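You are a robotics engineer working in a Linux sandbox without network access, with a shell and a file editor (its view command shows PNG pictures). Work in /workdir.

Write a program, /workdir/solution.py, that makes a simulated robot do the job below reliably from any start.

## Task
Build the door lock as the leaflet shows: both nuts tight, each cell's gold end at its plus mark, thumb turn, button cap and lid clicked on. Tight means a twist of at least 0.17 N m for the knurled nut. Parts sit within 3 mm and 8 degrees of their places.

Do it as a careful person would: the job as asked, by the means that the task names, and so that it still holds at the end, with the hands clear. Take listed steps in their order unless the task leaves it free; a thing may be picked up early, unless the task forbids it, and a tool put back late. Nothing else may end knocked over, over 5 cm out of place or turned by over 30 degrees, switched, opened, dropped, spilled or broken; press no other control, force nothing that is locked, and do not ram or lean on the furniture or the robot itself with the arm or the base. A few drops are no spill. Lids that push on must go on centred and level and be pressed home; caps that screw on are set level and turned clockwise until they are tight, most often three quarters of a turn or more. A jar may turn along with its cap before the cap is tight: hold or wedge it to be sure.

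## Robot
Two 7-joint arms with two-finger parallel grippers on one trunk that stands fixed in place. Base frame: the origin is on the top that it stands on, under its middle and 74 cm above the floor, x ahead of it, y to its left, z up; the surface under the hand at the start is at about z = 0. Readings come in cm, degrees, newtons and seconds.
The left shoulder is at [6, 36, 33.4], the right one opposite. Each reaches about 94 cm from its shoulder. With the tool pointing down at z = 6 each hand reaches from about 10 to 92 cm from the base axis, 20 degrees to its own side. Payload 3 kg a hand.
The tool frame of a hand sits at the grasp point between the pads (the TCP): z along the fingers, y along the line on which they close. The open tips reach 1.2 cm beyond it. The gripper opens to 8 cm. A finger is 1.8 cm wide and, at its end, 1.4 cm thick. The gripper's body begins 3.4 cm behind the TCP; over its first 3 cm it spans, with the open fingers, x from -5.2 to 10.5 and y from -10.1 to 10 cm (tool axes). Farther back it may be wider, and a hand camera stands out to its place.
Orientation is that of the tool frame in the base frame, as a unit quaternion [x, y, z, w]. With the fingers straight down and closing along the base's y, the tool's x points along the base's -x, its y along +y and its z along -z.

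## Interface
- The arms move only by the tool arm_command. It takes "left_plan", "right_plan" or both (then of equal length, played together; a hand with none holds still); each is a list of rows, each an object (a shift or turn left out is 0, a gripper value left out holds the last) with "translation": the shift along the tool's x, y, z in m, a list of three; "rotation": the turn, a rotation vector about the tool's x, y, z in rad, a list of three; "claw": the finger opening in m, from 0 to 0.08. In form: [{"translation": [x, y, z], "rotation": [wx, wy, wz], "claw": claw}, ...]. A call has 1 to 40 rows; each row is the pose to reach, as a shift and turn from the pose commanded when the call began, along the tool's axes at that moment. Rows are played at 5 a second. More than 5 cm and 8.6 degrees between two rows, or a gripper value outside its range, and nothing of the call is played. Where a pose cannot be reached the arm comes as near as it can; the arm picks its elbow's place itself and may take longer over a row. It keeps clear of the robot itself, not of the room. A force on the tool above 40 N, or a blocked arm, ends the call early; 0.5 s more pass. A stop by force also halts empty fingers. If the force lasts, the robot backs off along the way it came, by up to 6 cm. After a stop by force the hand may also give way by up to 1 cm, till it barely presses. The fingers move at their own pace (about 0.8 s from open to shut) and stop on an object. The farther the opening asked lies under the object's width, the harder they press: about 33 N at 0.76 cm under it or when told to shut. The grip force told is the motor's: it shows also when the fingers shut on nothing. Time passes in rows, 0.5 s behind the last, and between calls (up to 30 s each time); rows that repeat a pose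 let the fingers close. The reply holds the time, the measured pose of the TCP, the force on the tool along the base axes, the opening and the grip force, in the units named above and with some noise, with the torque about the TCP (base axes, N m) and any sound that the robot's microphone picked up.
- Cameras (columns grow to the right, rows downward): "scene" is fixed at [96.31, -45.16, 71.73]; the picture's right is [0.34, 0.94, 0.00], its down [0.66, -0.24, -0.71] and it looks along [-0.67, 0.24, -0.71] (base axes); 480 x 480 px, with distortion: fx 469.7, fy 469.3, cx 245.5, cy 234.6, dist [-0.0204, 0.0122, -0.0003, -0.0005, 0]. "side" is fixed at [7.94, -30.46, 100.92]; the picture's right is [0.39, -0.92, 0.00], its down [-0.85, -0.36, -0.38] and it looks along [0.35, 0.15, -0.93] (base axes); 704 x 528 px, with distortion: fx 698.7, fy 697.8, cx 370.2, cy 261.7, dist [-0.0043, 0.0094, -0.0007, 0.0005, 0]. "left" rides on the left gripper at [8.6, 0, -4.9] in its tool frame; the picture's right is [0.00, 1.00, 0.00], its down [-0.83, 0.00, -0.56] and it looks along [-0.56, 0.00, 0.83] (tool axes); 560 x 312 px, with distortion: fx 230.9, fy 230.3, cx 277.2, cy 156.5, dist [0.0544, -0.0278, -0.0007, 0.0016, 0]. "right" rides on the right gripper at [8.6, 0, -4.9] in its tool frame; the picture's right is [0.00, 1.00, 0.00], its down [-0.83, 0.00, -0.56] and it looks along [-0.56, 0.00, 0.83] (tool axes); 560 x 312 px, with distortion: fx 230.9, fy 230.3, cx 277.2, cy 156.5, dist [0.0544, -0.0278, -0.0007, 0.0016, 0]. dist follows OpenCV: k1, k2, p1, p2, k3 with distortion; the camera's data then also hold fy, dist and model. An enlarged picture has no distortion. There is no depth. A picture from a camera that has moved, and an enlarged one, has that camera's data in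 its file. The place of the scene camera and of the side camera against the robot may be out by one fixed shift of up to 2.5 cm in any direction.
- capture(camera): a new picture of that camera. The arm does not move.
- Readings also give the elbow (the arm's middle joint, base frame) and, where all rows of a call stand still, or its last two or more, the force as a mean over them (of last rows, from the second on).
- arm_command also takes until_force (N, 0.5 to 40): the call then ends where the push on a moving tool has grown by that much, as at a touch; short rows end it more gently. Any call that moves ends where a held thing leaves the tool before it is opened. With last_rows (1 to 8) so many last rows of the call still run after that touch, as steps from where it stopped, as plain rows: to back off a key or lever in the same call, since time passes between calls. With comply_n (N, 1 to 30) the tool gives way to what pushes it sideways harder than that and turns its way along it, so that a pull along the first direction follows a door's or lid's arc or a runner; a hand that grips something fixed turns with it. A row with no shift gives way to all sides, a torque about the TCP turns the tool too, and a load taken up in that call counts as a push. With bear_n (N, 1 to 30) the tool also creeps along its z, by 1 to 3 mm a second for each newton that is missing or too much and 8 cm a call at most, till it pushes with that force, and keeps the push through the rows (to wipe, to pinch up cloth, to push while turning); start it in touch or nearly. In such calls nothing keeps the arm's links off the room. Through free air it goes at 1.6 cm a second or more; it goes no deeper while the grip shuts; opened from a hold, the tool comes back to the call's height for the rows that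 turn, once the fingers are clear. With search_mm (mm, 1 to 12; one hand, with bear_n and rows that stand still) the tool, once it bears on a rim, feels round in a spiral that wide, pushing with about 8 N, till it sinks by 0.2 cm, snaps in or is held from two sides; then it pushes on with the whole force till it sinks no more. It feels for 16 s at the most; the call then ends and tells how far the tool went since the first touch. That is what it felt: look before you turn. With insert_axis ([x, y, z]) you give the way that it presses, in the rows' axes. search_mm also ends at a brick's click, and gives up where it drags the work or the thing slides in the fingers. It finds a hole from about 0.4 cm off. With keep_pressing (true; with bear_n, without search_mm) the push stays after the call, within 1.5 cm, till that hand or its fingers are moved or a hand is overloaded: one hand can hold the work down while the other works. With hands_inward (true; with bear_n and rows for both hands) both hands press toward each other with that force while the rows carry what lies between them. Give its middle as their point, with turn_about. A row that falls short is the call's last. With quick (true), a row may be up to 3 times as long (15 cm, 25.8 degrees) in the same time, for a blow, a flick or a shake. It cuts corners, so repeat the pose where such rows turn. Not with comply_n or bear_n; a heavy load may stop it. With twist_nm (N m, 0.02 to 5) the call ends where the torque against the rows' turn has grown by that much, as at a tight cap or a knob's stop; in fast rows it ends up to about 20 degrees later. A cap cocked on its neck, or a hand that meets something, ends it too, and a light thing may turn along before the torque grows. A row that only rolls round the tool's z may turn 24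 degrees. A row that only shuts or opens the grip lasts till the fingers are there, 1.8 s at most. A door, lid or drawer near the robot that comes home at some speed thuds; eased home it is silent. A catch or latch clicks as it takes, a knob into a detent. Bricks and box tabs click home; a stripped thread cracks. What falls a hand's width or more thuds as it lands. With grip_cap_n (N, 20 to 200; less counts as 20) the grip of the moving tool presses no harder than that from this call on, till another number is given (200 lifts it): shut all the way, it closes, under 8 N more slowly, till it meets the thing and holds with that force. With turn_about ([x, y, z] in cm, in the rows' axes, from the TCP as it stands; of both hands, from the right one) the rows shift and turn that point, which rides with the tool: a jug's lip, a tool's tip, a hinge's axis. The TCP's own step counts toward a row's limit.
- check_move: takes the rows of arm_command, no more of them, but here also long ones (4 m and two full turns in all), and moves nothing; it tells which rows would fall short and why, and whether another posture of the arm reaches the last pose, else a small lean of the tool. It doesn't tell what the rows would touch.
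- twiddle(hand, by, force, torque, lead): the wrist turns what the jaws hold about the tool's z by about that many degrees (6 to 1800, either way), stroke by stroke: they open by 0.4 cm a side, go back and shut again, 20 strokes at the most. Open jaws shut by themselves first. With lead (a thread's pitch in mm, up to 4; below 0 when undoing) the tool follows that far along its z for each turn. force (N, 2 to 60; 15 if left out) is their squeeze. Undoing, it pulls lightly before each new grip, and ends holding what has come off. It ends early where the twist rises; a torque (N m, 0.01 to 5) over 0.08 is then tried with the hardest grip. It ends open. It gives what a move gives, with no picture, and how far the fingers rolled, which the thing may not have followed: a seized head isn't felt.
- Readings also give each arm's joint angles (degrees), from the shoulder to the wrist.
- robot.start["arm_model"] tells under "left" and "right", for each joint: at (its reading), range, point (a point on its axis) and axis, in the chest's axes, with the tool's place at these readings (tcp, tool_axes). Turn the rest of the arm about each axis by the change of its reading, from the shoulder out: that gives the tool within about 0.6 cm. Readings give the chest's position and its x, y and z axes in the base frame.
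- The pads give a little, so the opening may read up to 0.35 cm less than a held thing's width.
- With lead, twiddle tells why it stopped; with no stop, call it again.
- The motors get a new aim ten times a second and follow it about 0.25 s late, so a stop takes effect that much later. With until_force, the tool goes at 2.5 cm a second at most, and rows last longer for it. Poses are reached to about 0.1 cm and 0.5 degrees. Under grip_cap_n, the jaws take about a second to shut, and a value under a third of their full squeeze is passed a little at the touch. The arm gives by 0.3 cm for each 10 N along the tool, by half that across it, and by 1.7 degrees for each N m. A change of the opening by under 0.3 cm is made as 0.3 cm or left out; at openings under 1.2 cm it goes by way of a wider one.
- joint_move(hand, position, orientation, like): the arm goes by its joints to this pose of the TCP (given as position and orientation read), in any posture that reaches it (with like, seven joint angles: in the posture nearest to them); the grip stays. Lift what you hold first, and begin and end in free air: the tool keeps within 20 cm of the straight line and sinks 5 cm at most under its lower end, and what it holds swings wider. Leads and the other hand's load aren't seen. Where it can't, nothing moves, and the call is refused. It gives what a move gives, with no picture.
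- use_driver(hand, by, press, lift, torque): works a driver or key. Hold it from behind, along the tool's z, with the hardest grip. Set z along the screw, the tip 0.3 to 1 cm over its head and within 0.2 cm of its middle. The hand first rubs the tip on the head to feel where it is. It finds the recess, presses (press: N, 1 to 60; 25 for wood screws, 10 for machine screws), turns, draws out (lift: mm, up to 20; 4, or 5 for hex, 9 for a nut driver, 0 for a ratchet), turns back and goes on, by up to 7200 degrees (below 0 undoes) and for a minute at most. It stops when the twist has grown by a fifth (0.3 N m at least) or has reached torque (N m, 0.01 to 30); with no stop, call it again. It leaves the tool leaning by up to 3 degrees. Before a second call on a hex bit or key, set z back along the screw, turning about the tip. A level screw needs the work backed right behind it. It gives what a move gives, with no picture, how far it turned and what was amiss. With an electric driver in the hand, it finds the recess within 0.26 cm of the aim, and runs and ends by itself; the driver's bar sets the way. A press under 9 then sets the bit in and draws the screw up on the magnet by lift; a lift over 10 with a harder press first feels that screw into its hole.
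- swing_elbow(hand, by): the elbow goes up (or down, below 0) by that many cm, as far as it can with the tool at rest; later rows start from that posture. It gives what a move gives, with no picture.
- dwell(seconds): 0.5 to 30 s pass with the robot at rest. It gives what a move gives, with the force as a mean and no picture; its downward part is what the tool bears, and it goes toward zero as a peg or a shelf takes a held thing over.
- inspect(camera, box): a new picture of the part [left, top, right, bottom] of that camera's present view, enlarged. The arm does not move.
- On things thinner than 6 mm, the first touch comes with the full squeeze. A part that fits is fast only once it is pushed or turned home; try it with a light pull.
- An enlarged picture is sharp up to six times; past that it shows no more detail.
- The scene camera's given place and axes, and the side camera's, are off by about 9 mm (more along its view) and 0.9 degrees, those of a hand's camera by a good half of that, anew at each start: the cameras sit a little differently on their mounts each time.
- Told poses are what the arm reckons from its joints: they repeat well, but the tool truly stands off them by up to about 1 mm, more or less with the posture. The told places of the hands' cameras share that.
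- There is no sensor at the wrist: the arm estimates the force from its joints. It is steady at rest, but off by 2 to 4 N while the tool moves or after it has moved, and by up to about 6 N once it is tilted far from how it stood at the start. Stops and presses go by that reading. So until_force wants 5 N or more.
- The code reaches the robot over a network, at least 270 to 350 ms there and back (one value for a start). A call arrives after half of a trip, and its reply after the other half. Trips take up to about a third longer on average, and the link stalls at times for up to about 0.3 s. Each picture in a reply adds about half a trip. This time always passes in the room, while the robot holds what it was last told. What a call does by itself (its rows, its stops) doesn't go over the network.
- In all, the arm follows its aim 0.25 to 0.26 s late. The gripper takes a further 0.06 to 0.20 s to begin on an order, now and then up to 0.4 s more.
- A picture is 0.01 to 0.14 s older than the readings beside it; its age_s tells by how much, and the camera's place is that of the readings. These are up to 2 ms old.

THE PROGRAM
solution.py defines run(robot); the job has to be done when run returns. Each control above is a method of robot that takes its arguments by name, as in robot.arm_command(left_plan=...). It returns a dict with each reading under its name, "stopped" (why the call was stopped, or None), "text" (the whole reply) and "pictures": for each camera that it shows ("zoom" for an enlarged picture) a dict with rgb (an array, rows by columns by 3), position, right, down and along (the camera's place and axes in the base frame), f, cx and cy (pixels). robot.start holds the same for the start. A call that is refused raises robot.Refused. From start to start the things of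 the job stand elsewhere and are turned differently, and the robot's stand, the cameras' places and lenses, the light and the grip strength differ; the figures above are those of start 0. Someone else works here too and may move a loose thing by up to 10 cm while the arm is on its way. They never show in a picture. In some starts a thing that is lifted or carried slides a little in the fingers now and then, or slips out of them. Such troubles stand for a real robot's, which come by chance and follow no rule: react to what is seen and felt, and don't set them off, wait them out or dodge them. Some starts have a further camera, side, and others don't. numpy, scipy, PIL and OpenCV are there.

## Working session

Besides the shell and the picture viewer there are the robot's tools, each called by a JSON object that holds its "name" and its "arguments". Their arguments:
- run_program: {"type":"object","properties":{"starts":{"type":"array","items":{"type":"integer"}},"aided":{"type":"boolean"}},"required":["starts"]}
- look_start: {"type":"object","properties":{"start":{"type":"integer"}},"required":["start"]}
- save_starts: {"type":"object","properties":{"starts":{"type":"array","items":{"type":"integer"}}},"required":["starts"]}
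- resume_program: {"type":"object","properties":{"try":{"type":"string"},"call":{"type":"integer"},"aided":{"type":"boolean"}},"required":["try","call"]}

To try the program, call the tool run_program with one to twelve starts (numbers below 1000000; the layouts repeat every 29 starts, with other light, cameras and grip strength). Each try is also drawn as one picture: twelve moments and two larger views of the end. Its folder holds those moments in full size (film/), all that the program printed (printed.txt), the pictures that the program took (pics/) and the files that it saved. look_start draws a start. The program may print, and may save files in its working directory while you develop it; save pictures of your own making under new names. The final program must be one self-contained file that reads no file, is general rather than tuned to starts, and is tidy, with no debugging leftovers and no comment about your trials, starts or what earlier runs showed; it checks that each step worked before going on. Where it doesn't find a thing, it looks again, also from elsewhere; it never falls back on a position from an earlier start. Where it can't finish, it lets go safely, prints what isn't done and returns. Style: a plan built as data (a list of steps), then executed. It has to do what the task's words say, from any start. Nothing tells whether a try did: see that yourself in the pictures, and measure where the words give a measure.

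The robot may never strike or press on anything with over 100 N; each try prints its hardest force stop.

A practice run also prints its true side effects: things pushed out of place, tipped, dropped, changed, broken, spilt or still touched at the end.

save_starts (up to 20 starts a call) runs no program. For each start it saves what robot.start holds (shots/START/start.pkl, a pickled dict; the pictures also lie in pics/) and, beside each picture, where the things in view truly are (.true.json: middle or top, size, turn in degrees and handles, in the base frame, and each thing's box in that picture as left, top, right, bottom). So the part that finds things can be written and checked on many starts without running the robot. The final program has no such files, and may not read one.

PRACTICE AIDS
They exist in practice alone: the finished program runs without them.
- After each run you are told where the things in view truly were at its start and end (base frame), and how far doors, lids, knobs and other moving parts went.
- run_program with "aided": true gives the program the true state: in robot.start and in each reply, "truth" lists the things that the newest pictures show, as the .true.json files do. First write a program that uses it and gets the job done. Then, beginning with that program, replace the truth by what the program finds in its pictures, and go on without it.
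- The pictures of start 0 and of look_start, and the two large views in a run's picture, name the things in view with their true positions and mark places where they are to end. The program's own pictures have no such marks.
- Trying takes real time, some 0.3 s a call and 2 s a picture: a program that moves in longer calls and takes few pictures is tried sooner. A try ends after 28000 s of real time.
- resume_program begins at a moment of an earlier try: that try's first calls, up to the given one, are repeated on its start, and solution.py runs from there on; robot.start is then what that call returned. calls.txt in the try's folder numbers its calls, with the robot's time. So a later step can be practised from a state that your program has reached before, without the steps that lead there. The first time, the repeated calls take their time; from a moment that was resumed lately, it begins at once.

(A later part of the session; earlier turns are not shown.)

```bash
cd /workdir && cat src/g_carry.py src/h_look.py
```

```text
# ---------------------------------------------------------------- choosing hand, grip and posture

@dataclass
class Reach:
    """How a hand comes down to a part that stands, or is to stand, at `part`, and how far it can roll there."""
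    cost: float
    part: np.ndarray
    above: np.ndarray = None
    opening: float = 0.0
    roll: float = 0.0


@dataclass
class Carry:
    """One way to take a thing up and set it down. `hold` is the tool's pose in the thing's frame."""
    cost: float
    hand: str
    thing: Thing
    hold: np.ndarray
    width: float
    take: Reach
    put: Reach = None
    clicks: int = 0


def raised(T, height):
    """The tool drawn back to this height, along its own axis unless that is too flat."""
    back = -T[:3, 2]
    way = np.r_[back[:2] / max(back[2], norm(back[:2])), 1]
    return shift(*way * (height - T[2, 3])) @ T


def lowest(tool, boxes):
    return tool[2, 3] + np.minimum(boxes[:, 0] * tool[2, :3], boxes[:, 1] * tool[2, :3]).sum(1).min()


def hand_gap(tool, boxes, points):
    """The least gap between the hand's boxes and the points or the table."""
    local = apply(inv(tool), points)
    local = local[(np.abs(local) < 13).all(1)]
    out = np.maximum(boxes[:, None, 0] - local, local - boxes[:, None, 1])
    return min((norm(out.clip(0)) + out.max(-1).clip(None, 0)).min(initial=9), 3 * lowest(tool, boxes))


def holding(at, grip, yaw, lean=0.0, aside=0.0):
    """The tool's pose in the frame of a part that lies at `at`, or None if the table is in the way of the fingers."""
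    frame = most_upright(at @ pose(grip.centre, yaw))
    tool = frame @ POINTING_DOWN @ turn(y=lean) @ shift(aside, 0, grip.depth - TIP)
    back = max(0, 0.22 - lowest(tool, hand_boxes(grip.width + 1.8)[3:])) / max(-tool[2, 2], 0.1)
    return inv(at) @ tool @ shift(z=-back) if back < grip.depth - 0.2 and abs(frame[2, 1]) < 0.5 else None


def is_upright(at):
    return tilt_of(at) < 3


class Planner:
    def __init__(self, room, bench):
        self.room, self.bench = room, bench
        self.failed = []

    def shun(self, carry):
        """Makes later plans differ from one that did not work."""
        self.failed += [(carry.hand, reach.part @ carry.hold) for reach in (carry.take, carry.put)]

    def descent(self, hand, tool, height):
        """The cost of the best way straight down to a tool pose, and the postures at its start and end."""
        best = np.inf, None, None
        if len(self.room.choices(hand, tool)[0]):
            choices, costs = self.room.choices(hand, raised(tool, height))
            for q, cost in zip(choices[:18:3], costs[:18:3]):
                if cost < best[0] - 1:
                    way = follow(hand, q, tool, 3)
                    best = min(best, (self.room.strain(hand, way).max(), q, way[-1]), key=lambda option: option[0])
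        return best

    def free_roll(self, hand, q, tool, boxes, points):
        """How far the hand can roll on from a posture, in steps of ROUND."""
        angles = np.arange(0, 151, ROUND)
        strains = self.room.strain(hand, q + np.outer(angles, np.eye(7)[6]))
        free = [strain < np.inf and hand_gap(tool @ turn(z=a), boxes, points) > 0.1 for a, strain in zip(angles, strains)]
        return ROUND * ((free + [False]).index(False) - 1)

    def reach(self, hand, thing, at, hold, width, spares, sink=0.0):
        """The best Reach to a thing at a pose, among the turns in which the thing looks the same.

        A thing that is to `sink` on a thread needs room for the hand to roll, down to that depth.
        """
        points = self.bench.skin(at[:3, 3], 12, [thing])
        best = Reach(np.inf, at)
        for yaw in np.arange(0, 360, thing.kind.period if is_upright(at) else 360):
            part = at @ pose(yaw=yaw)
            gaps = [hand_gap(part @ hold, hand_boxes(width + spare, width), points) for spare in spares]
            spare, gap = next(((s, g) for s, g in zip(spares, gaps) if g > 0.4), (spares[-1], gaps[-1]))
            crowding = 0.6 / gap + (spare < spares[0]) if gap > 0.03 else np.inf
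            crowding += 4 * sum(h == hand and norm(untwist(inv(T) @ part @ hold) * [8, 8, 8, 1, 1, 1]) < 25 for h, T in self.failed)
            if crowding + 2 < best.cost:
                (cost, above, down), roll = self.descent(hand, part @ hold, thing.kind.lift + 2 * abs((part @ hold)[2, 0])), 0
                if sink and cost + crowding < best.cost:
                    roll = self.free_roll(hand, down, shift(z=-sink) @ part @ hold, hand_boxes(width + spare), points)
                    cost += 500 / roll - 3 if roll > 40 else np.inf
                if cost + crowding < best.cost:
                    best = Reach(cost + crowding, part, above, width + spare, roll)
        return best

    def takes(self, thing, at, grips, slants, hands=HANDS):
        """Every way to take a thing up from a pose, as Carry with no place to go."""
        found, period = [], thing.kind.period
        for grip, (lean, aside) in itertools.product(grips, slants):
            yaws = ([yaw for yaw in grip.yaws if yaw < period] if is_upright(at) else
                    sorted({(yaw + more) % 360 for yaw in grip.yaws for more in range(0, 360, max(period, 45))}))
            for hand, yaw in itertools.product(hands, yaws):
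                hold = holding(at, grip, yaw, lean, aside)
                take = hold is not None and self.reach(hand, thing, at, hold, grip.width, (1.8, 1.2, 0.7))
                if take and take.cost < np.inf:
                    extra = abs(lean) / 8 + 2 * abs(aside) + 2 * (grip is not thing.kind.grips[0])
                    found.append(Carry(take.cost + extra, hand, thing, hold, grip.width, take))
        return sorted(found, key=lambda carry: carry.cost)

    def deliver(self, takes, goal, sink=0.0):
        """The best of these ways to take a thing that also sets it down at the goal."""
        best = None
        for take in takes:
            if best is None or take.cost + 2 < best.cost:
                put = self.reach(take.hand, take.thing, goal, take.hold, take.width, (0.9, 0.5), sink)
                if take.cost + put.cost < (np.inf if best is None else best.cost):
                    best = replace(take, cost=take.cost + put.cost, put=put)
        return best

    def fitting(self, step, thing, seat):
        """The hands, grips and slants with which a thing can be brought to its seat; the hand leans only where it must."""
        for leans in [(0,)] if step.finish else [(0,), (15, -15)]:
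            ways = [(hand, grip, (lean, 0)) for hand in HANDS for grip in thing.kind.grips for lean in leans if grip.fits
                    and any(self.reach(hand, thing, seat, holding(seat, grip, yaw, lean), grip.width, (0.5,), step.sink).cost < np.inf
                            for yaw in grip.yaws if yaw < thing.kind.period)]
            if ways:
                return ways
        return []

    def direct(self, step, thing, at, seat, ways):
        """A Carry from a pose straight to the seat."""
        takes = [take for hand, grip, slant in ways for take in self.takes(thing, at, [grip], [slant], [hand])]
        return self.deliver(sorted(takes, key=lambda carry: carry.cost), seat, step.sink)

    def free_spots(self, thing, margin=2):
        """Clear places on the table near the base, the best for both hands first."""
        base = self.bench.first(BASE).at
        spots = apply(base, list(itertools.product(range(-42, 43, 3), range(-15, 19, 3), [0])))
        others = self.bench.skin(base[:3, 3], 70, [thing])
        clear = np.minimum(cdist(spots[:, :2], others[::3, :2]).min(1), spots[:, 0] - 18) - thing.kind.radius
        awkward = sum(np.abs(norm((spots - s)[:, :2]) - 50) for s in SHOULDER.values()) / 6 - np.minimum(clear, 6)
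        chosen = []
        for k in np.argsort(awkward):
            if clear[k] > margin and all(norm(spots[k] - spot) > 7 for spot in chosen):
                chosen.append(spots[k])
        return chosen

    def relay(self, step, thing, seat, ways):
        """A Carry to a free place from which the thing can be taken to its seat."""
        for lean, aside in ((0, 0), (15, 0), (0, 0.45), (15, 0.45), (25, 0.45), (35, 0.45), (45, 0.45)):
            slants = sorted(set(itertools.product((lean, -lean), (aside, -aside))))
            takes, best = self.takes(thing, thing.at, thing.kind.grips, slants)[:6], None
            for count, spot in enumerate(self.free_spots(thing)[:12] if takes else []):
                for yaw in np.arange(0, thing.kind.period, 45):
                    there = pose(spot, yaw + yaw_of(seat))
                    first = self.deliver(takes, there)
                    if first and (best is None or first.cost + 6 < best.cost):
                        second = self.direct(step, thing, there, seat, ways)
                        if second and (best is None or first.cost + second.take.cost < best.cost):
                            best = replace(first, cost=first.cost + second.take.cost)
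                if best and best.cost < 16 + 3 * count:
                    break
            if best:
                return best
        return None

    def tipped(self, take):
        """The pose over the origin in which a thing held like this is best let go to come upright, and its cost."""
        options = []
        for lean in range(-32, 65, 4):
            tool = tool_at((0, 0, 0), 0, lean)
            at = tool @ inv(take.hold)
            bottom = apply(at, take.thing.kind.points)[:, 2].min()
            height = max(-bottom, 0.3 - lowest(tool, hand_boxes(take.width + 1)))
            fall = 4 * (bottom + height) + 2 * (apply(at, take.thing.kind.middle)[2] + height)
            options.append((tilt_of(at) / 3 + fall + abs(lean) / 20, shift(*-at[:2, 3], height) @ at))
        return min(options, key=lambda option: option[0])

    def righting(self, thing):
        """A Carry to a free place that turns a fallen thing as far toward upright as the table lets the hand lean."""
        slants = [(lean, aside * np.sign(lean)) for lean in (-24, -15, 15, 30, 40) for aside in (0, 0.45)]
        takes = self.takes(thing, thing.at, thing.kind.grips, [(0, 0), *slants])
        options = sorted(((take, *self.tipped(take)) for take in takes), key=lambda option: option[0].cost / 3 + option[1])
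        spots = self.free_spots(thing, 5)[:8]
        for take, _, at in options[:12]:
            carries = list(filter(None, (self.deliver([take], pose(spot, yaw) @ at)
                                         for spot in spots for yaw in range(0, 360, 45))))
            if carries:
                return min(carries, key=lambda carry: carry.cost)
        return None

    def aside(self, carry):
        """The same Carry, to a free place on the table."""
        spots = self.free_spots(carry.thing)
        ways = (self.deliver([replace(carry, cost=0)], pose(spot, yaw))
                for spot in spots for yaw in np.arange(0, carry.thing.kind.period, 90))
        return next(filter(None, ways), None)


# ---------------------------------------------------------------- looking round

LOOSE = sorted((RACK, *PARTS), key=lambda kind: -kind.radius)


class Station:
    """The robot at its table: moves the hands about and keeps track of what lies where."""

    def __init__(self, robot):
        self.room, self.bench = Room(), Bench()
        self.link = Link(robot, self.room)
        self.arms = {hand: Arm(hand, self.link, self.room) for hand in HANDS}

    @property
    def base(self):
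        return self.bench.first(BASE)

    # -- moving

    def rise(self, arm, height=CLEAR_HEIGHT):
        if arm.at[2, 3] < height - 0.5:
            arm.line(raised(arm.aim, height + 2 * abs(arm.aim[2, 0])))

    def waits(self, hand):
        return np.abs(JOINT_WEIGHT * (self.room.posture[hand] - self.room.parked[hand])).max() < 15

    def park(self, arm):
        if not self.waits(arm.name):
            self.rise(arm)
            arm.travel(self.room.parked[arm.name])

    def go(self, arm, posture):
        if not arm.load:
            self.rise(arm)
        self.park(self.arms[OTHER[arm.name]])
        arm.travel(posture)

    def go_look(self, point, distances, hands=HANDS, yaws=range(0, 360, 45), leans=(30, 15, 0)):
        """Brings a hand's camera over a point, and gives that arm."""
        options = []
        for hand, distance, lean, yaw in itertools.product(hands, distances, leans, yaws):
            tool = tool_at((0, 0, 0), yaw + yaw_of(self.base.at), lean)
            tool = shift(*(point - apply(tool @ MOUNT, [0, 0, distance]))) @ tool
            q, cost = self.room.choices(hand, tool)
            if len(q):
                options.append((cost[0] + (yaw % 180 > 0) + abs(leans[0] - lean) / 8 + 3 * self.waits(hand), hand, q[0]))
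        if not options:
            raise Trouble('no hand can look there')
        _, hand, q = min(options, key=lambda option: option[0])
        self.go(self.arms[hand], q)
        return self.arms[hand]

    # -- seeing

    def view(self, arm, picture, thing):
        """A picture with the solids that may hide parts of a thing in it."""
        return picture, [*self.bench.solids(thing.xy, thing.kind.radius + 10, [thing]),
                         *placed(finger_solids(arm.width), picture.tool)]

    def in_sight(self, arm, picture, points, without=()):
        """Which points show well in a hand's picture."""
        eye = picture.at[:3, 3]
        local = apply(inv(picture.at), points)
        clear = picture.inside(picture.pixels(local), 3) & (norm(local[:, :2]) < 1.4 * local[:, 2])
        clear &= norm((points - eye)[:, :2]) < 1.3 * (eye - points)[:, 2]
        solids = [*self.bench.solids(eye, 99, without), *self.room.tall, *placed(finger_solids(arm.width), picture.tool)]
        clear[clear] = ~blocked(eye, points[clear], solids) & ~self.room.hides(eye, points[clear], arm.name)
        return clear

    def shows(self, arm, picture, thing):
        """The share of a thing's top that would show in the picture; none if the picture's border cuts it."""
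        if not picture.inside(picture.project(thing.surround(0))).all():
            return 0.0
        top = apply(thing.at, np.vstack(list(probes(thing.kind)[0].values())) + [0, 0, 0.05])
        return self.in_sight(arm, picture, top, [thing]).mean()

    def examine(self, arm, thing):
        """Takes a close look at where a thing is thought to be and sets its pose right; tells whether it is there."""
        picture = arm.close_up(thing.surround(1))
        at = identify(self.view(arm, picture, thing), thing.kind, pose((*thing.xy, self.bench.ground(thing)), yaw_of(thing.at)))
        trace('examine', thing.kind.name, LAST[2][:3, 3], yaw_of(LAST[2]), *LAST[:2], at is not None, truly(self.link, thing.kind, LAST[2]))
        if at is not None:
            thing.at = at
        return at is not None

    def notice(self, arm):
        """Forgets the things that have left their places in the hand's view, and adds those that are lacking."""
        picture = arm.picture()
        for thing in [t for t in self.bench.things if t.kind in PARTS and not t.fitted]:
            unlike = likeness(picture, thing.kind, thing.at) < 0.4 or abs(thing.at[2, 3] - self.bench.ground(thing)) > 0.3
            if unlike and self.shows(arm, picture, thing) > 0.9 and not self.examine(arm, thing):
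                self.bench.forget(thing)
        eye = picture.at[:3, 3]
        for kind in filter(self.bench.lacks, LOOSE):
            for score, at in spot(picture, kind, eye, 1.3 * eye[2], self.bench.lacks(kind) + 2,
                                  usable=lambda points: self.in_sight(arm, picture, points)):
                thing = Thing(kind, at)
                if (score > 0.36 and self.bench.lacks(kind) and self.bench.has_room(thing)
                        and self.shows(arm, picture, thing) > 0.75 and (trace('  hit', kind.name, score) or True)
                        and self.examine(arm, thing) and self.bench.has_room(thing)):
                    self.bench.things.append(thing)
        return picture

    def search(self, kinds, around):
        """Looks over the table, near a point first and then again from other heights, till none of these kinds is lacking."""
        grid = apply(self.base.at, list(itertools.product(range(-51, 52, 3), range(-27, 34, 3), [0.7])))
        grid = grid[~blocked(np.array([*self.base.xy, 999]), grid, self.base.solids + self.room.tall)]
        for distances in ((30, 35), (23, 40)):
            unseen = grid
            while len(unseen) > len(grid) / 60 and any(map(self.bench.lacks, kinds)):
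                worth = (cdist(unseen, unseen) < 18) @ np.exp(-norm(unseen[:, :2] - around[:2]) / 20)
                target = unseen[worth.argmax()]
                unseen = unseen[norm(unseen - target) > 6]
                with suppress(Trouble):
                    arm = self.go_look(target, distances)
                    trace('station', arm.name, apply(inv(self.base.at), target), self.link.readings['t'])
                    unseen = unseen[~self.in_sight(arm, self.notice(arm), unseen)]

    # -- getting to know the place

    def survey(self):
        """Finds the base, the leaflet and the parts, and tells at which end of each slot the plus mark is."""
        leaflet = self.find_base()
        for arm in sorted(self.arms.values(), key=lambda arm: self.waits(arm.name)):
            plus_ends = next(filter(None, (self.calibrate(arm, way) for way in (0, 15, 30))), None)
            if not plus_ends:
                raise Trouble(f'the {arm.name} camera does not show the base clearly')
            self.notice(arm)
        self.room.tall = [LEAFLET_STAND.moved(self.base.at @ leaflet)]
        self.search(LOOSE, self.base.xy)
        return plus_ends

    def find_base(self):
        """Finds the base in any picture and makes sure of it from above; tells the leaflet's pose in its frame."""
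        pictures, guesses = [Picture(data) for data in self.link.robot.start['pictures'].values()], []
        for attempt in range(6):
            guesses += [hit for picture in pictures for hit in spot(picture, BASE, (35, 0), 55)[:1]]
            guesses.sort(key=lambda hit: hit[0])
            trace('base', [round(g[0], 2) for g in guesses])
            pictures = []
            with suppress(Trouble):
                if not guesses or guesses[-1][0] < 0.65 - 0.05 * attempt:
                    pictures = self.draw_back(15 * attempt)
                    continue
                guess = guesses.pop()[1]
                self.bench.things = [Thing(BASE, guess, True)]
                self.room.furnish(guess, BEHIND_BASE.moved(guess))
                pictures = [self.go_look(apply(guess, [0, 13, 0]), (38, 44), yaws=range(10 * attempt, 360, 45)).picture()]
                base = self.locate(pictures[0], BASE, guess, 6)
                leaflet = self.locate(pictures[0], LEAFLET, base @ shift(y=26), 12)
                trace('leaflet', untwist(inv(base) @ leaflet))
                self.base.at = base
                self.room.furnish(base, LEAFLET_STAND.moved(leaflet))
                return inv(base) @ leaflet
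        raise Trouble('the base and the leaflet are not to be found')

    def draw_back(self, swing):
        """Takes the hands up and outward, and gives new pictures from all cameras."""
        for arm in self.arms.values():
            arm.travel(folded(arm.q[0] + swing * np.sign(SHOULDER[arm.name][1]), *FOLDS[3]))
        return [Picture(self.link.call('capture', camera=name)['pictures'][name]) for name in self.link.robot.start['pictures']]

    def locate(self, picture, kind, guess, reach):
        """The pose of a large thing that stands within reach of a guess and is turned about the same."""
        hiding = placed(finger_solids(8), picture.tool)
        fits = [(*fit([(picture, hiding)], kind.solids, at, (3, 2, 0.3, 1, 1, 4), kind.radius / 12), score)
                for score, at in spot(picture, kind, guess[:3, 3], reach, 2, yaw_of(guess) + np.arange(-10, 11, 5))]
        trace('locate', kind.name, [(untwist(inv(guess) @ f[0])[[0, 1, 5]].round(1).tolist(), round(f[1], 2), round(f[2], 2)) for f in fits])
        at, edges, colours = max(fits, key=lambda item: item[1] * item[2], default=(None, 0, 0))
        if edges < 0.45 or colours < 0.3:
            raise Trouble(f'the {kind.name} is not in view')
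        return pose((*at[:2, 3], 0), yaw_of(at))

    def calibrate(self, arm, way):
        """Finds how the camera sits on the hand, from the fingers and the level base, and reads the plus marks."""
        with suppress(Trouble):
            self.go_look(self.base.at[:3, 3], (23, 27), [arm.name], range(way, 360, 45))
            arm.grip(7)
            whole = arm.picture()
            arm.mount, _ = mount_by_fingers(whole, arm.width)
            whole.at = whole.tool @ MOUNT @ arm.mount
            base = self.locate(whole, BASE, self.base.at, 5)
            holder, works = (arm.close_up(apply(base, [(x * side, y, 2) for x in (0, 11) for y in (-6, 6)])) for side in (-1, 1))
            marks = arm.close_up(apply(arm.at, np.vstack([m.points for m in finger_marks(arm.width)])))
            views = [(picture, placed(finger_solids(arm.width), picture.tool)) for picture in (whole, holder, works)]
            for _ in range(3):
                arm.mount, fingers = mount_by_fingers(marks, arm.width, arm.mount)
                for picture, _ in views:
                    picture.at = picture.tool @ MOUNT @ arm.mount
                seen, edges = fit(views, BASE.solids, base, (1, 1, 1, 2, 2, 3))
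                arm.mount = mount_by_base(whole, seen)
                base = whole.tool @ MOUNT @ arm.mount @ inv(whole.at) @ seen
            gold = [[sample(shade(holder, 'gold'), holder.project(apply(seen, plus_mark(slot, end)))[None]).mean()
                     for end in (1, -1)] for slot in SLOTS]
            lead = np.array(gold) @ [1, -1]
            trace('calibrated', arm.name, untwist(arm.mount), base[:3, 3], yaw_of(base), seen[2, 3], fingers, edges, lead)
            if fingers > 0.35 and edges > 0.6 and np.abs(lead).min() > 0.25:
                self.base.at = pose((*base[:2, 3], 0), yaw_of(base))
                return np.sign(lead).tolist()
        return None
```

```bash
cd /workdir && cat src/i_steps.py src/j_work.py exp/dev.py exp/full.py exp/tumble.py
```

```text
# ---------------------------------------------------------------- the leaflet's steps

@dataclass
class Step:
    """A part and its seat in the base's frame.

    The part meets its guides `entry` above the seat and is let go `stop` above it. `finish` is what makes it fast.
    """
    kind: Kind
    seat: np.ndarray
    entry: float
    finish: str = ''
    stop: float = 0.0

    @property
    def sink(self):
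        """How far the part goes down on a thread."""
        return self.stop if self.finish == 'screw' else 0.0


COVER_SEAT = shift(4.3, 0, DECK)
COVER_TOP = DECK + 3.4


def leaflet_steps(plus_ends):
    """The plan, for a holder with its plus marks at these ends (1 or -1 along y)."""
    return [*(Step(CELL, pose((x, 0, DECK), 90 - 90 * end), 1.0, 'press', 0.5) for x, end in zip(SLOTS, plus_ends)),
            Step(BUZZER, shift(*RING, DECK), 0.4),
            Step(BOLT, shift(BOLT_PIN[0] + 2.14, BOLT_PIN[1], DECK), 1.05),
            Step(BOARD, shift(1.3, -3.22, 2.2), 0.75),
            Step(MOTOR, shift(*CRADLE, DECK), 0.4),
            Step(LARGE_GEAR, shift(*SPINDLE, 2.2), 4.55),
            Step(SMALL_GEAR, shift(*POST, 2.2), 1.75),
            Step(COVER, COVER_SEAT, 5.1),
            *(Step(NUT, shift(*stud, COVER_TOP), 0.9, 'screw', 0.6) for stud in STUDS),
            Step(CAP, COVER_SEAT @ shift(*STEM, 3.4), 0.65, 'click'),
            Step(TURN, shift(*SPINDLE, DECK + 4.6), 0.5, 'click'),
            Step(LID, shift(-6.3, 0, DECK), 3.4, 'click')]


# ---------------------------------------------------------------- handling the parts
# How far a pose may be off its guess, along and about the axes.

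LYING = (0.4, 0.4, 0.04, 0.05, 0.05, 5)
STANDING = (0.2, 0.2, 0.15, 0.05, 0.05, 0.3)
HELD_LEVEL = (0.5, 0.1, 0.5, 0.1, 0.1, 2)
HELD_TILTED = (0.5, 0.1, 0.5, 2, 12, 3)
SEATED = (0.3, 0.3, 0.3, 3, 3, 4)
NEARBY = np.vstack([np.zeros(3), circle(0, 0, 0, 0.13, 6), circle(0, 0, 0, 0.26, 10)])
NUT_TORQUE_NM = 0.3
NUT_LEAD = 0.1 / 360


class Builder(Station):
    """Carries out the steps. `carry` is what a hand holds now, with the hold as last seen."""

    def __init__(self, robot):
        super().__init__(robot)
        self.planner = Planner(self.room, self.bench)
        self.carry = None

    def do(self, step):
        """Fits one part; after a trouble it clears the hands, looks for what has gone and plans anew."""
        self.planner.failed, seated = [], None
        for _ in range(12):
            carry = None
            try:
                self.clear_hands()
                while self.bench.gaps:
                    self.search(PARTS, self.bench.gaps.pop())
                if seated:
                    self.go(self.arms[seated.hand], seated.put.above)
                else:
                    carry, direct = self.plan(step)
                    trace('==', step.kind.name, 'direct' if direct else 'relay', carry.hand, carry.cost, carry.width, np.degrees(np.arccos(-carry.hold[2, 2])), self.link.readings['t'])
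                    self.take(carry)
                    if not direct:
                        self.set_down()
                        continue
                    seated = self.fit_in(step)
                return self.finish(step, seated)
            except Trouble as trouble:
                print(f'Trouble with the {step.kind.name}: {trouble}.')
                if carry:
                    self.planner.shun(carry)
        raise Trouble(f'the {step.kind.name} could not be fitted')

    def plan(self, step):
        """A Carry for the step's part, and whether it leads to the seat or to a better place on the table."""
        if not self.bench.loose(step.kind):
            self.search([step.kind], self.base.xy)
        seat, things = self.base.at @ step.seat @ shift(z=step.stop), self.bench.loose(step.kind)
        if not things:
            raise Trouble('it is not to be found')
        ways = self.planner.fitting(step, things[0], seat)
        carries = list(filter(None, (self.planner.direct(step, thing, thing.at, seat, ways) for thing in things)))
        if carries:
            return min(carries, key=lambda carry: carry.cost), True
        carry = next(filter(None, (self.planner.relay(step, thing, seat, ways) for thing in things)), None)
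        if not carry:
            raise Trouble('no hand can take it')
        return carry, False

    # -- taking and putting

    def take(self, carry):
        arm, thing = self.arms[carry.hand], carry.thing
        self.go(arm, carry.take.above)
        arm.grip(carry.take.opening)
        thing.at = carry.take.part
        self.notice(arm)
        if thing in self.bench.things and not self.examine(arm, thing):
            self.bench.forget(thing)
        tool = thing.at @ carry.hold
        if thing not in self.bench.things or norm(apply(thing.at - carry.take.part, thing.kind.points)).max() > 2:
            raise Trouble('it is not where it was')
        self.approach(arm, raised(tool, max(thing.points[:, 2].max() + TIP + 1, tool[2, 3] + 2.5)))
        view = self.view(arm, arm.close_up(thing.surround(0.3)), thing)
        at, edges = fit([view], thing.kind.solids, thing.at, LYING)
        trace('near', untwist(inv(thing.at) @ at), edges, truly(self.link, thing.kind, at))
        if edges < 0.35:
            self.bench.forget(thing)
            raise Trouble('it is not under the hand')
        thing.at, tool = at, at @ carry.hold
        if hand_gap(tool, hand_boxes(carry.take.opening), self.bench.skin(thing.xy, 12, [thing])) < -0.1:
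            raise Trouble('there is no room for the fingers')
        self.approach(arm, tool)
        width = arm.grip(0)
        self.carry = replace(carry, width=width)
        arm.load = max(EMPTY_HAND, norm(apply(inv(carry.hold), thing.kind.points)).max() + 1)
        trace('grip', untwist(inv(tool) @ arm.at), width, carry.width, arm.reading('grip_force'))
        if not -0.2 - 0.14 * carry.width < width - carry.width < 0.3:
            self.let_go(arm, carry.take.opening, at)
            raise Trouble('the fingers did not get it right')
        self.rise(arm, thing.kind.lift)

    def approach(self, arm, goal):
        if arm.line(goal, 0.5, until_force=12):
            raise Trouble('the hand met something')

    def look_in_hand(self, arm):
        """Sets the hold right by a picture, since a part may lie off the middle or slide in the fingers."""
        carry, thing = self.carry, self.carry.thing
        if abs(arm.width - carry.width) > 0.2 + 0.1 * carry.width:
            raise Trouble('it has slipped')
        thing.at = arm.at @ inv(carry.hold)
        view = self.view(arm, arm.close_up(thing.surround(0.5)), thing)
        tool, solids = view[0].tool, placed(thing.kind.solids, inv(carry.hold))
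        level, tilted = (fit([view], solids, tool, spread, 0.55) for spread in (HELD_LEVEL, HELD_TILTED))
        seen, edges = tilted if tilted[1] > level[1] + 0.08 else level
        trace('in hand', untwist(inv(tool) @ level[0]), level[1], untwist(inv(tool) @ tilted[0]), tilted[1], arm.width)
        if edges < 0.4:
            raise Trouble('it lies askew in the fingers')
        carry.hold = carry.hold @ inv(seen) @ tool

    def let_go(self, arm, opening, at):
        self.carry.thing.at, self.carry, arm.load = at, None, 0.0
        arm.grip(opening)

    def set_down(self):
        arm, put = self.arms[self.carry.hand], self.carry.put
        self.go(arm, put.above)
        with suppress(Trouble):
            self.look_in_hand(arm)
        goal = put.part @ self.carry.hold
        self.approach(arm, shift(z=1.5) @ goal)
        arm.line(shift(z=-0.1) @ goal, 0.2, until_force=8)
        trace('set down', (arm.at - goal)[:3, 3], arm.reading('force'))
        self.let_go(arm, put.opening, put.part)
        self.rise(arm)

    def clear_hands(self):
        """Puts aside what a hand still holds, or notes that it has gone."""
        if self.carry:
            arm, thing = self.arms[self.carry.hand], self.carry.thing
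            if arm.width < 0.3:
                trace('DROPPED', thing.kind.name, arm.at[:3, 3], [(T[:3, 3].round(1).tolist(), t) for T, t in true_now(self.link, thing.kind)])
                self.let_go(arm, 0, pose((*arm.at[:2, 3], 0)))
                self.bench.forget(thing)
            else:
                self.rise(arm, thing.kind.lift)
                self.carry = self.planner.aside(self.carry) or self.carry
                self.set_down()

    # -- fitting

    def host(self, step):
        """What the step's part is set on, and that thing's pose in the base's frame."""
        return (self.bench.first(COVER), COVER_SEAT) if step.kind is CAP else (self.base, np.eye(4))

    def fit_in(self, step):
        """Brings the held part into its seat, lets it go and gives the Carry that did so."""
        carry, arm = self.carry, self.arms[self.carry.hand]
        host, home = self.host(step)
        self.go(arm, carry.put.above)
        carry.clicks = self.link.clicks
        for _ in range(2):
            place = self.line_up(arm, step, host, inv(self.base.at @ home) @ carry.put.part)
            if self.lower(arm, step, place):
                break
            arm.line(shift(z=step.entry + 0.5) @ arm.aim, 0.5)
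        else:
            raise Trouble('it does not go into its seat')
        if step.sink:
            place[:2, 3] = (arm.at @ inv(carry.hold))[:2, 3]
            self.stroke(arm, place, carry.put.roll)
        self.let_go(arm, carry.put.opening, shift(z=-step.stop) @ place)
        carry.thing.fitted = True
        return carry

    def line_up(self, arm, step, host, seat):
        """Holds the part near its seat, sees both in one view and brings it over the seat; tells where to let it go."""
        over = shift(z=step.entry - step.stop)
        aside = max(0.0, 2 * (step.kind.radius - 3.8))
        arm.line(shift(z=1.3) @ over @ host.at @ seat @ self.carry.hold @ shift(x=-aside))
        self.look_in_hand(arm)
        seen, edges = fit([self.view(arm, arm.picture(), host)], host.kind.solids, host.at, STANDING)
        trace('host', untwist(inv(host.at) @ seen), edges)
        place = (seen if edges > 0.35 else host.at) @ seat
        place = pose(place[:3, 3], yaw_of(place))
        if aside:
            arm.line(shift(z=1.3) @ over @ place @ self.carry.hold)
        self.approach(arm, shift(z=0.4) @ over @ place @ self.carry.hold)
        trace('over seat', untwist(inv(arm.aim) @ arm.at), arm.reading('force'))
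        return place

    def lower(self, arm, step, place):
        """Lowers the part by feel; where it catches, tries the places round about. Tells whether it got down."""
        goal, level, untried = place @ self.carry.hold, np.inf, []
        while True:
            stopped = arm.line(shift(z=goal[2, 3] - 0.1 - arm.aim[2, 3]) @ arm.aim, 0.12, until_force=8)
            off = (arm.at - goal)[:3, 3]
            trace('down', stopped, off, arm.reading('force'), truly(self.link, step.kind, place))
            if arm.width < 0.3:
                raise Trouble('it has slipped')
            if off[2] < (0.5 if step.kind is CELL else 0.2 if step.sink else 0.3):
                return True
            if off[2] < level - 0.15:
                level, untried = off[2], [shift(*off + near + [0, 0, 0.25]) @ goal for near in NEARBY]
            if not untried:
                return False
            arm.path([shift(*off + [0, 0, 0.25]) @ goal] + [untried.pop(0)] * 2)

    def finish(self, step, carry):
        """Makes a seated part fast, draws the hand back and looks at the result."""
        arm = self.arms[carry.hand]
        if step.finish == 'screw':
            self.screw(arm, step, carry)
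        elif step.finish:
            self.press(arm, carry.thing, carry.clicks + (step.finish == 'click'))
        self.rise(arm)
        host, home = self.host(step)
        self.check_seat(arm, carry.thing, host, inv(self.base.at @ home) @ shift(z=-step.stop) @ carry.put.part)

    def press(self, arm, thing, clicks):
        """Presses a part home with the shut fingertips, till it is down and the clicks have been heard."""
        top = tool_at(apply(thing.at, [0, 0, thing.kind.height + TIP]), yaw_of(arm.aim @ POINTING_DOWN))
        arm.line(shift(z=1.3) @ top)
        arm.grip(0)
        for across, force in ((0, 27), (0.4, 30), (-0.4, 30), (0, 35)):
            arm.line(top @ shift(across, 0, 1.5), 0.1, until_force=force)
            trace('pressed', (arm.at - top)[:3, 3], arm.reading('force'), self.link.clicks - clicks, truly(self.link, thing.kind, thing.at))
            if (arm.at - top)[2, 3] < 0.28 and self.link.clicks >= clicks:
                return
            arm.line(shift(z=1.0) @ top, 0.5)
        trace('NOT HOME', thing.kind.name)

    def stroke(self, arm, nut, roll):
        """Turns the gripped nut clockwise about its axis; tells by how much, and whether it stalled."""
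        start = arm.aim
        stalled = arm.path([nut @ pose((0, 0, -angle * NUT_LEAD), -angle) @ inv(nut) @ start
                            for angle in np.linspace(0, roll, 2 + int(roll / 8))[1:]], twist_nm=NUT_TORQUE_NM)
        turned = untwist(inv(start) @ arm.at)[5]
        trace('stroke', turned, stalled, (arm.at - nut)[:3, 3], arm.reading('force'), arm.reading('ft_torque'), arm.width, truly(self.link, NUT, nut))
        return turned, stalled

    def screw(self, arm, step, carry):
        """Turns the nut down stroke by stroke, till it stands the twist with a fresh grip as well."""
        nut, total, stalls = carry.thing.at, carry.put.roll, 0
        while stalls < 2 and total < 3200:
            height = max(step.sink - total * NUT_LEAD, 0)
            start = shift(z=height) @ nut @ holding(nut, NUT.grips[0], 0)
            arm.roll(untwist(inv(arm.aim) @ start)[5])
            arm.line(start)
            arm.grip(0)
            turned, stalled = self.stroke(arm, nut, carry.put.roll)
            total, stalls = total + turned, stalled * (1 + stalls * (turned < 30))
            arm.grip(carry.put.opening)
        trace('screwed', total, stalls, self.link.readings['t'])

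    def check_seat(self, arm, thing, host, seat):
        picture = arm.close_up(thing.surround(4))
        seen, _ = fit([self.view(arm, picture, host)], host.kind.solids, host.at, STANDING, 0.25)
        at, edges = fit([self.view(arm, picture, thing)], thing.kind.solids, seen @ seat, SEATED)
        off = untwist(inv(seen @ seat) @ at)
        trace('seated', off, edges, likeness(picture, thing.kind, at), likeness(picture, thing.kind, at @ turn(z=180)), truly(self.link, thing.kind, host.at @ seat))
        thing.at = host.at @ seat


def run(robot):
    builder = B[0] = Builder(robot)
    left = leaflet_steps((1, 1, 1, 1))
    try:
        left = leaflet_steps(builder.survey())
        while left:
            builder.do(left[0])
            left.pop(0)
    except Trouble as trouble:
        print(f'Stopped: {trouble}.')
    with suppress(Trouble):
        builder.clear_hands()
    for arm in builder.arms.values():
        with suppress(Trouble):
            builder.park(arm)
    print('Not done: ' + ', '.join(step.kind.name for step in left) if left else 'The lock is built.')

import pickle, time as _time, traceback
LOG=[]; NOTE=['']; CALLS=[0]
def said(link): return ' | '.join(l for l in link.readings['text'].split('\n') if not l.startswith(('t:','left_','right_','chest','left joints','right joints')))[:400]
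def _f(a):
    if isinstance(a,np.ndarray): return '['+' '.join(f'{x:.2f}' for x in a.ravel())+']'
    return f'{a:.2f}' if isinstance(a,(float,np.floating)) else str(a)
_TR=open('trace.txt','w')
def trace(*a): print(f'{CALLS[0]}:',*map(_f,a),file=_TR,flush=True); NOTE[0]=a[0]
_call=Link.call
def _logged(self,control,**k):
    CALLS[0]+=1
    try: r=_call(self,control,**k)
    except Refusal as e:
        CALLS[0]-=1; trace('REFUSED',control,str(e)[-70:],np.array(k.get('position',[0.])),np.array(k.get('like',[0.]))); raise
    if r.get('heard') or r.get('stopped') and 'as much as was asked' not in str(r['stopped']): trace('   >>',control,r.get('heard'),str(r.get('stopped'))[:200])
    for c,p in r.get('pictures',{}).items():
        LOG.append(dict(call=CALLS[0],cam=k.get('camera'),box=k.get('box'),pic=dict(p,rgb=cv2.imencode('.png',p['rgb'])[1]),read={a:b for a,b in self.readings.items() if a not in('pictures','arm_model')},state=STATE()))
    return r
Link.call=_logged
B=[None]
def STATE():
    b=B[0]
    return b and dict(things=[(t.kind.name,t.at.copy(),t.fitted) for t in b.bench.things],mount={h:a.mount.copy() for h,a in b.arms.items()})
def save(): pickle.dump(LOG,open('log.pkl','wb'))
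_KIND={'dead bolt':BOLT,'round buzzer':BUZZER,'worm motor':MOTOR,'large gear':LARGE_GEAR,'small gear':SMALL_GEAR,'circuit board':BOARD,'lock cover':COVER,'teal cell':CELL,'knurled nut':NUT,'thumb turn':TURN,'red button cap':CAP,'battery lid':LID}
def truth_things(robot):
    out={}
    for t in robot.start['truth']:
        if t['name'] in _KIND:
            k=_KIND[t['name']]; z=t['centre'][2]-t['size'][2]/2; T=pose((*t['centre'][:2],z if z>.12 else 0),t['yaw'])
            out[tuple(t['centre'])]=Thing(k,T@shift(-1.12) if k is MOTOR else T)
    return list(out.values())
def true_now(link,kind):
    out=[]
    for t in link.readings.get('truth',[]):
        if _KIND.get(t['name']) is kind:
            T=pose(t['centre'],t['yaw'])@shift(z=-t['size'][2]/2); out.append((T@shift(-1.12) if kind is MOTOR else T,t.get('tilt',0)))
    return out
def truly(link,kind,at):
    c=true_now(link,kind)
    if not c: return ''
    T,tilt=min(c,key=lambda T:norm((T[0]-at)[:3,3])); d=(at-T)[:3,3]
    return f"{'TRUE' if norm(d)<1.2 else 'FALSE'} {_f(d)} {wrap(yaw_of(at)-yaw_of(T),kind.period):.0f} tilt {tilt}"
def _tinit(self,*a): Exception.__init__(self,*a); trace('   !! trouble:',*a)
Trouble.__init__=_tinit

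_run=run
def run(robot):
    c0=_time.process_time()
    for c,p in robot.start['pictures'].items(): LOG.append(dict(call=-1-len(LOG),cam=c,box=None,pic=dict(p,rgb=cv2.imencode('.png',p['rgb'])[1]),read={a:v for a,v in robot.start.items() if a not in('pictures','arm_model')},state=None))
    try: _run(robot)
    except Exception: trace(traceback.format_exc()); print('CRASH',traceback.format_exc()[-300:])
    save(); trace('END cpu',_time.process_time()-c0)

_tipped=Planner.tipped
def run(robot):
    b=B[0]=Builder(robot)
    try:
        b.survey()
        order=[NUT,CAP,BUZZER,BOLT,MOTOR,LARGE_GEAR,SMALL_GEAR,BOARD,TURN,LID]
        k0=int(abs(b.base.xy[0]*10))%2
        for kind in order[::1-2*k0]:
            try: tumble(b,kind)
            except Trouble as e: trace('FAILED',kind.name,e); b.clear_hands()
    except Exception: trace(traceback.format_exc()); print('CRASH',traceback.format_exc()[-300:])
    save()
def truth_of(b,thing):
    c=[t for t in b.link.readings['truth'] if _KIND.get(t['name']) is thing.kind]
    return min(c,key=lambda t:norm(np.array(t['centre'][:2])-thing.xy))
def tumble(b,kind):
    global tilt_of
    thing=b.bench.loose(kind)[0]; real=tilt_of
    def tipped(self,take):
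        global tilt_of
        tilt_of=lambda T:180-real(T)
        try: return _tipped(self,take)
        finally: tilt_of=real
    Planner.tipped=tipped
    for n in range(2):
        c=b.planner.righting(thing)
        if not c: trace('no plan',kind.name,n); return
        arm=b.arms[c.hand]; lean=lambda T:np.degrees(np.arcsin(T[2,0]))
        trace('== tip',kind.name,n,c.hand,c.width,lean(c.take.part@c.hold),lean(c.put.part@c.hold),tilt_of(c.put.part),apply(c.put.part,kind.points)[:,2].min(),c.put.part[:2,3])
        if n==0: b.take(c)
        else:
            b.go(arm,c.take.above); arm.grip(c.take.opening); b.approach(arm,thing.at@c.hold); w=arm.grip(0); trace('grip',w,c.width)
            b.carry=replace(c,width=w); arm.load=4; b.rise(arm)
        b.set_down()
        mid=(kind.points.min(0)+kind.points.max(0))/2
        arm.picture(); t=truth_of(b,thing); trace('RESULT',kind.name,t['centre'],t['yaw'],t.get('tilt',0))
        R=thing.at.copy(); y=(c.put.part@c.hold)[:3,1]
        R=min((twist([0,0,0,*(a*y)])@R for a in range(-100,101)),key=lambda T:abs(tilt_of(T)-t.get('tilt',0))+.01*norm(untwist(inv(R)@T)[3:])); R[:3,3]=0
        thing.at=shift(*(t['centre']-apply(R,mid)))@R
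        for k in (0,120,240):
            with suppress(Trouble):
                a=b.go_look(np.array(t['centre']),(18,22),yaws=range(k,k+90,30),leans=(0,15))
                a.close_up(np.array(t['centre'])+(kind.radius+2.5)*np.vstack([np.eye(3),-np.eye(3)])); trace('VIEW',kind.name,n)
        a=b.go_look(np.array(t['centre'])+[3,4,0],(30,35)); a.picture(); trace('OVER',kind.name,n)
```

```bash
cd /workdir && cat t_id.py mkset2.py lib.py grab.py ed.py build.py; ls runs
```

```text
from lib import *
S=pickle.load(open('set_close.pkl','rb')); part=int(sys.argv[1]); sel=sys.argv[2]; names=sys.argv[3:]
S=[d for d in S if {'fall':d['t'] and d['t']['tilt']>20,'up':d['t'] and d['t']['tilt']<=20,'none':not d['t']}[sel] and (not names or d['kind'] in names)]
if sel=='none': S=S[::3]
n=ok=0; t0=time.time()
for d in S[part::2]:
    p=pic(d['e']); k=KINDS[d['kind']]; b=Bench(); b.things=[t for t in state(d['e']) if not(t.kind is k and norm(t.xy-d['guess'][:2,3])<2.5) and t.kind is not LEAFLET]
    view=(p,b.solids(d['guess'][:2,3],k.radius+10)+placed(finger_solids(p.opening),p.tool))
    g=d['guess'].copy(); g[2,3]=.5*(g[2,3]>.3); LAST[:]=[]
    r=identify(view,k.lies,g); t=d['t']
    if t is None: good=r is None
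    elif r is None: good=False
    else:
        T=r[1]@r[0].rest; mid=apply(T,(k.points.min(0)+k.points.max(0))/2); tl=tilt_of(T)
        good=norm(mid[:2]-t['centre'][:2])<.5 and (abs(tl-t['tilt'])<15 or k is BOLT and abs(180-tl-t['tilt'])<15) and (t['tilt']>20 or abs(wrap(yaw_of(T)-t['yaw'],k.period))<8)
    n+=1; ok+=good
    if not good or sel=='fall' and names: print('ok ' if good else 'BAD',d['run'][1:],d['e']['call'],k.name,'true',t and t['tilt'],'got',r and round(tilt_of(r[0].rest)),' '.join(f'{tilt_of(v.rest):.0f}:{e:.2f}/{s:.2f}/{c}' for v,e,s,a,c in LAST),flush=True)
print(ok,n,round(time.time()-t0))
from lib import *
import os,re
out=[]
for d in sorted(os.listdir('runs')):
    if int(d[:3])<15 or not os.path.exists(f'runs/{d}/log.pkl'): continue
    L=load(d)
    for l in open(f'runs/{d}/trace.txt'):
        m=re.match(r'(\d+): (examine|VIEW) ([a-z ]+?) [\[\d]',l)
        if not m or m[3]=='rack': continue
        e=L[int(m[1])]; k=KINDS[m[3]]; tr=[t for t in e['read'].get('truth',[]) if KIND.get(t['name']) is k]
        if 'truth' not in e['read']: continue
        p=pic(e)
        if m[2]=='examine': g=[float(x) for x in re.findall(r'-?\d+\.\d+',l)[:4]]; guess=pose(g[:3],g[3])
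        else: guess=pose(p.on_level([(280,156)],.7)[0]*[1,1,0])
        t=min(tr,key=lambda t:norm(np.array(t['centre'][:2])-guess[:2,3]),default=None)
        if t and norm(np.array(t['centre'][:2])-guess[:2,3])>2.2: t=None
        e=dict(e,read={a:b for a,b in e['read'].items() if a.endswith(('position','width','angles'))})
        out.append(dict(run=d,e=e,kind=k.name,guess=guess,t=t,how=m[2]))
pickle.dump(out,open('set_close.pkl','wb')); print(len(out),sum(d['t'] is None for d in out),sum(d['t'] is not None and d['t']['tilt']>20 for d in out))
import glob,pickle,sys,json,time
for _f in sorted(glob.glob('/workdir/src/?_*.py')): exec(compile(open(_f).read(),_f,'exec'))
from montage import montage
from truth import things as _things
KIND={'dead bolt':BOLT,'round buzzer':BUZZER,'worm motor':MOTOR,'large gear':LARGE_GEAR,'small gear':SMALL_GEAR,'circuit board':BOARD,'lock cover':COVER,'teal cell':CELL,'knurled nut':NUT,'thumb turn':TURN,'red button cap':CAP,'battery lid':LID}
def true_pose(t):
    k=KIND[t['name']]; T=pose((*t['centre'][:2],t['centre'][2]-t['size'][2]/2 if t['centre'][2]-t['size'][2]/2>.12 else 0),t['yaw'])
    return T@shift(-1.22+.1) if k is MOTOR else T
def true_things(s):
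    th=_things(s); th=th.values() if isinstance(th,dict) else th
    return [(KIND[t['name']],true_pose(t)) for t in th if t['name'] in KIND]
def start(s): return pickle.load(open(f'/workdir/shots/{s}/start.pkl','rb'))
def overlay(pic,solids,T,hiding=(),k=1,gain=.7,im=None,colour=(255,0,255)):
    if im is None: im=cv2.resize((255*(pic.rgb[...,::-1]/255.)**gain).astype('u1'),None,fx=k,fy=k,interpolation=cv2.INTER_CUBIC)
    P,n=outline(pic,solids,T,hiding)
    for p in pic.project(apply(T,P)): cv2.circle(im,(int(((p[0]+.5)*k-.5)*16),int(((p[1]+.5)*k-.5)*16)),9,colour,-1,cv2.LINE_AA,4)
    return im
KINDS={k.name:k for k in (BASE,CELL,BUZZER,BOLT,BOARD,MOTOR,LARGE_GEAR,SMALL_GEAR,COVER,NUT,CAP,TURN,LID,RACK,LEAFLET)}
def load(run):
    L=pickle.load(open(glob.glob(f'/workdir/runs/{run:03d}_*/log.pkl' if isinstance(run,int) else f'/workdir/runs/{run}/log.pkl')[0],'rb')); out={}
    for e in L: out[e['call']]=e
    return out
def pic(e,mount=None):
    p=Picture(dict(e['pic'],rgb=cv2.imdecode(e['pic']['rgb'],1)))
    if e['cam'] in HANDS: p.tool=p.told@inv(MOUNT); p.tool[:3,3]=e['read'][e['cam']+'_position']; p.at=p.tool@MOUNT@(e['state']['mount'][e['cam']] if mount is None else mount); p.opening=e['read'][e['cam']+'_gripper_width']
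    return p
def state(e): return [Thing(KINDS[n],T,f) for n,T,f in e['state']['things']]
def draw(e,k=1,mount=None):
    p=pic(e,mount); th=[t for t in state(e) if t.kind is not LEAFLET]; im=None; F=placed(finger_solids(p.opening),p.tool) if e['cam'] in HANDS else []
    for t in th: im=overlay(p,t.kind.solids,t.at,[s for u in th if u is not t and norm(u.xy-t.xy)<20 for s in u.solids]+F,k,im=im)
    return overlay(p,finger_marks(p.opening),p.tool,(),k,im=im,colour=(0,255,255)) if F else im
from lib import *
# grab.py cols scale run:call ...  (raw pictures; +call draws overlay)
ims=[];C={}
for a in sys.argv[3:]:
    r,c=a.split(':'); L=C.setdefault(r,None) or load(r if '_' in r else int(r)); C={r:L}; k=float(sys.argv[2])
    ims.append(draw(L[int(c)],k) if c[0]=='+' else cv2.resize(pic(L[int(c)]).rgb[...,::-1],None,fx=k,fy=k,interpolation=cv2.INTER_CUBIC))
montage(ims,'view/a.png',int(sys.argv[1]),1,sys.argv[3:])
def sub(f,a,b,n=1):
    f='/workdir/'+f; s=open(f).read(); assert s.count(a)>=1,(f,a); open(f,'w').write(s.replace(a,b) if n==0 else s.replace(a,b,n))
def span(f,a,b,new):
    f='/workdir/'+f; s=open(f).read(); i=s.index(a); j=s.index(b,i) if b else len(s); open(f,'w').write(s[:i]+new+s[j:])
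"""build.py [extra files...]: solution.py = src/[a-z]_*.py (only those up to letter given by -u) + extra"""
import sys,glob
args=sys.argv[1:]; upto='z'
if args and args[0]=='-u': upto=args[1]; args=args[2:]
files=[f for f in sorted(glob.glob('/workdir/src/?_*.py')) if f.split('/')[-1][0]<=upto]+args
open('/workdir/solution.py','w').write(''.join(open(f).read() for f in files))
print(files)
003_start6
004_start6
005_start1
006_start1
007_start1
008_start1
009_start16
010_start16
011_start16
012_start0
012_start1
012_start16
012_start6
013_start0
013_start21
014_start1
014_start12
014_start16
014_start19
014_start2
014_start21
014_start28
014_start3
014_start34
014_start4
014_start7
014_start8
015_start0
015_start1
015_start16
015_start2
015_start3
015_start5
016_start5
017_start1
018_start3
019_start0
020_start0
020_start1
020_start4
020_start6
021_start4
021_start6
021_start7
021_start8
```

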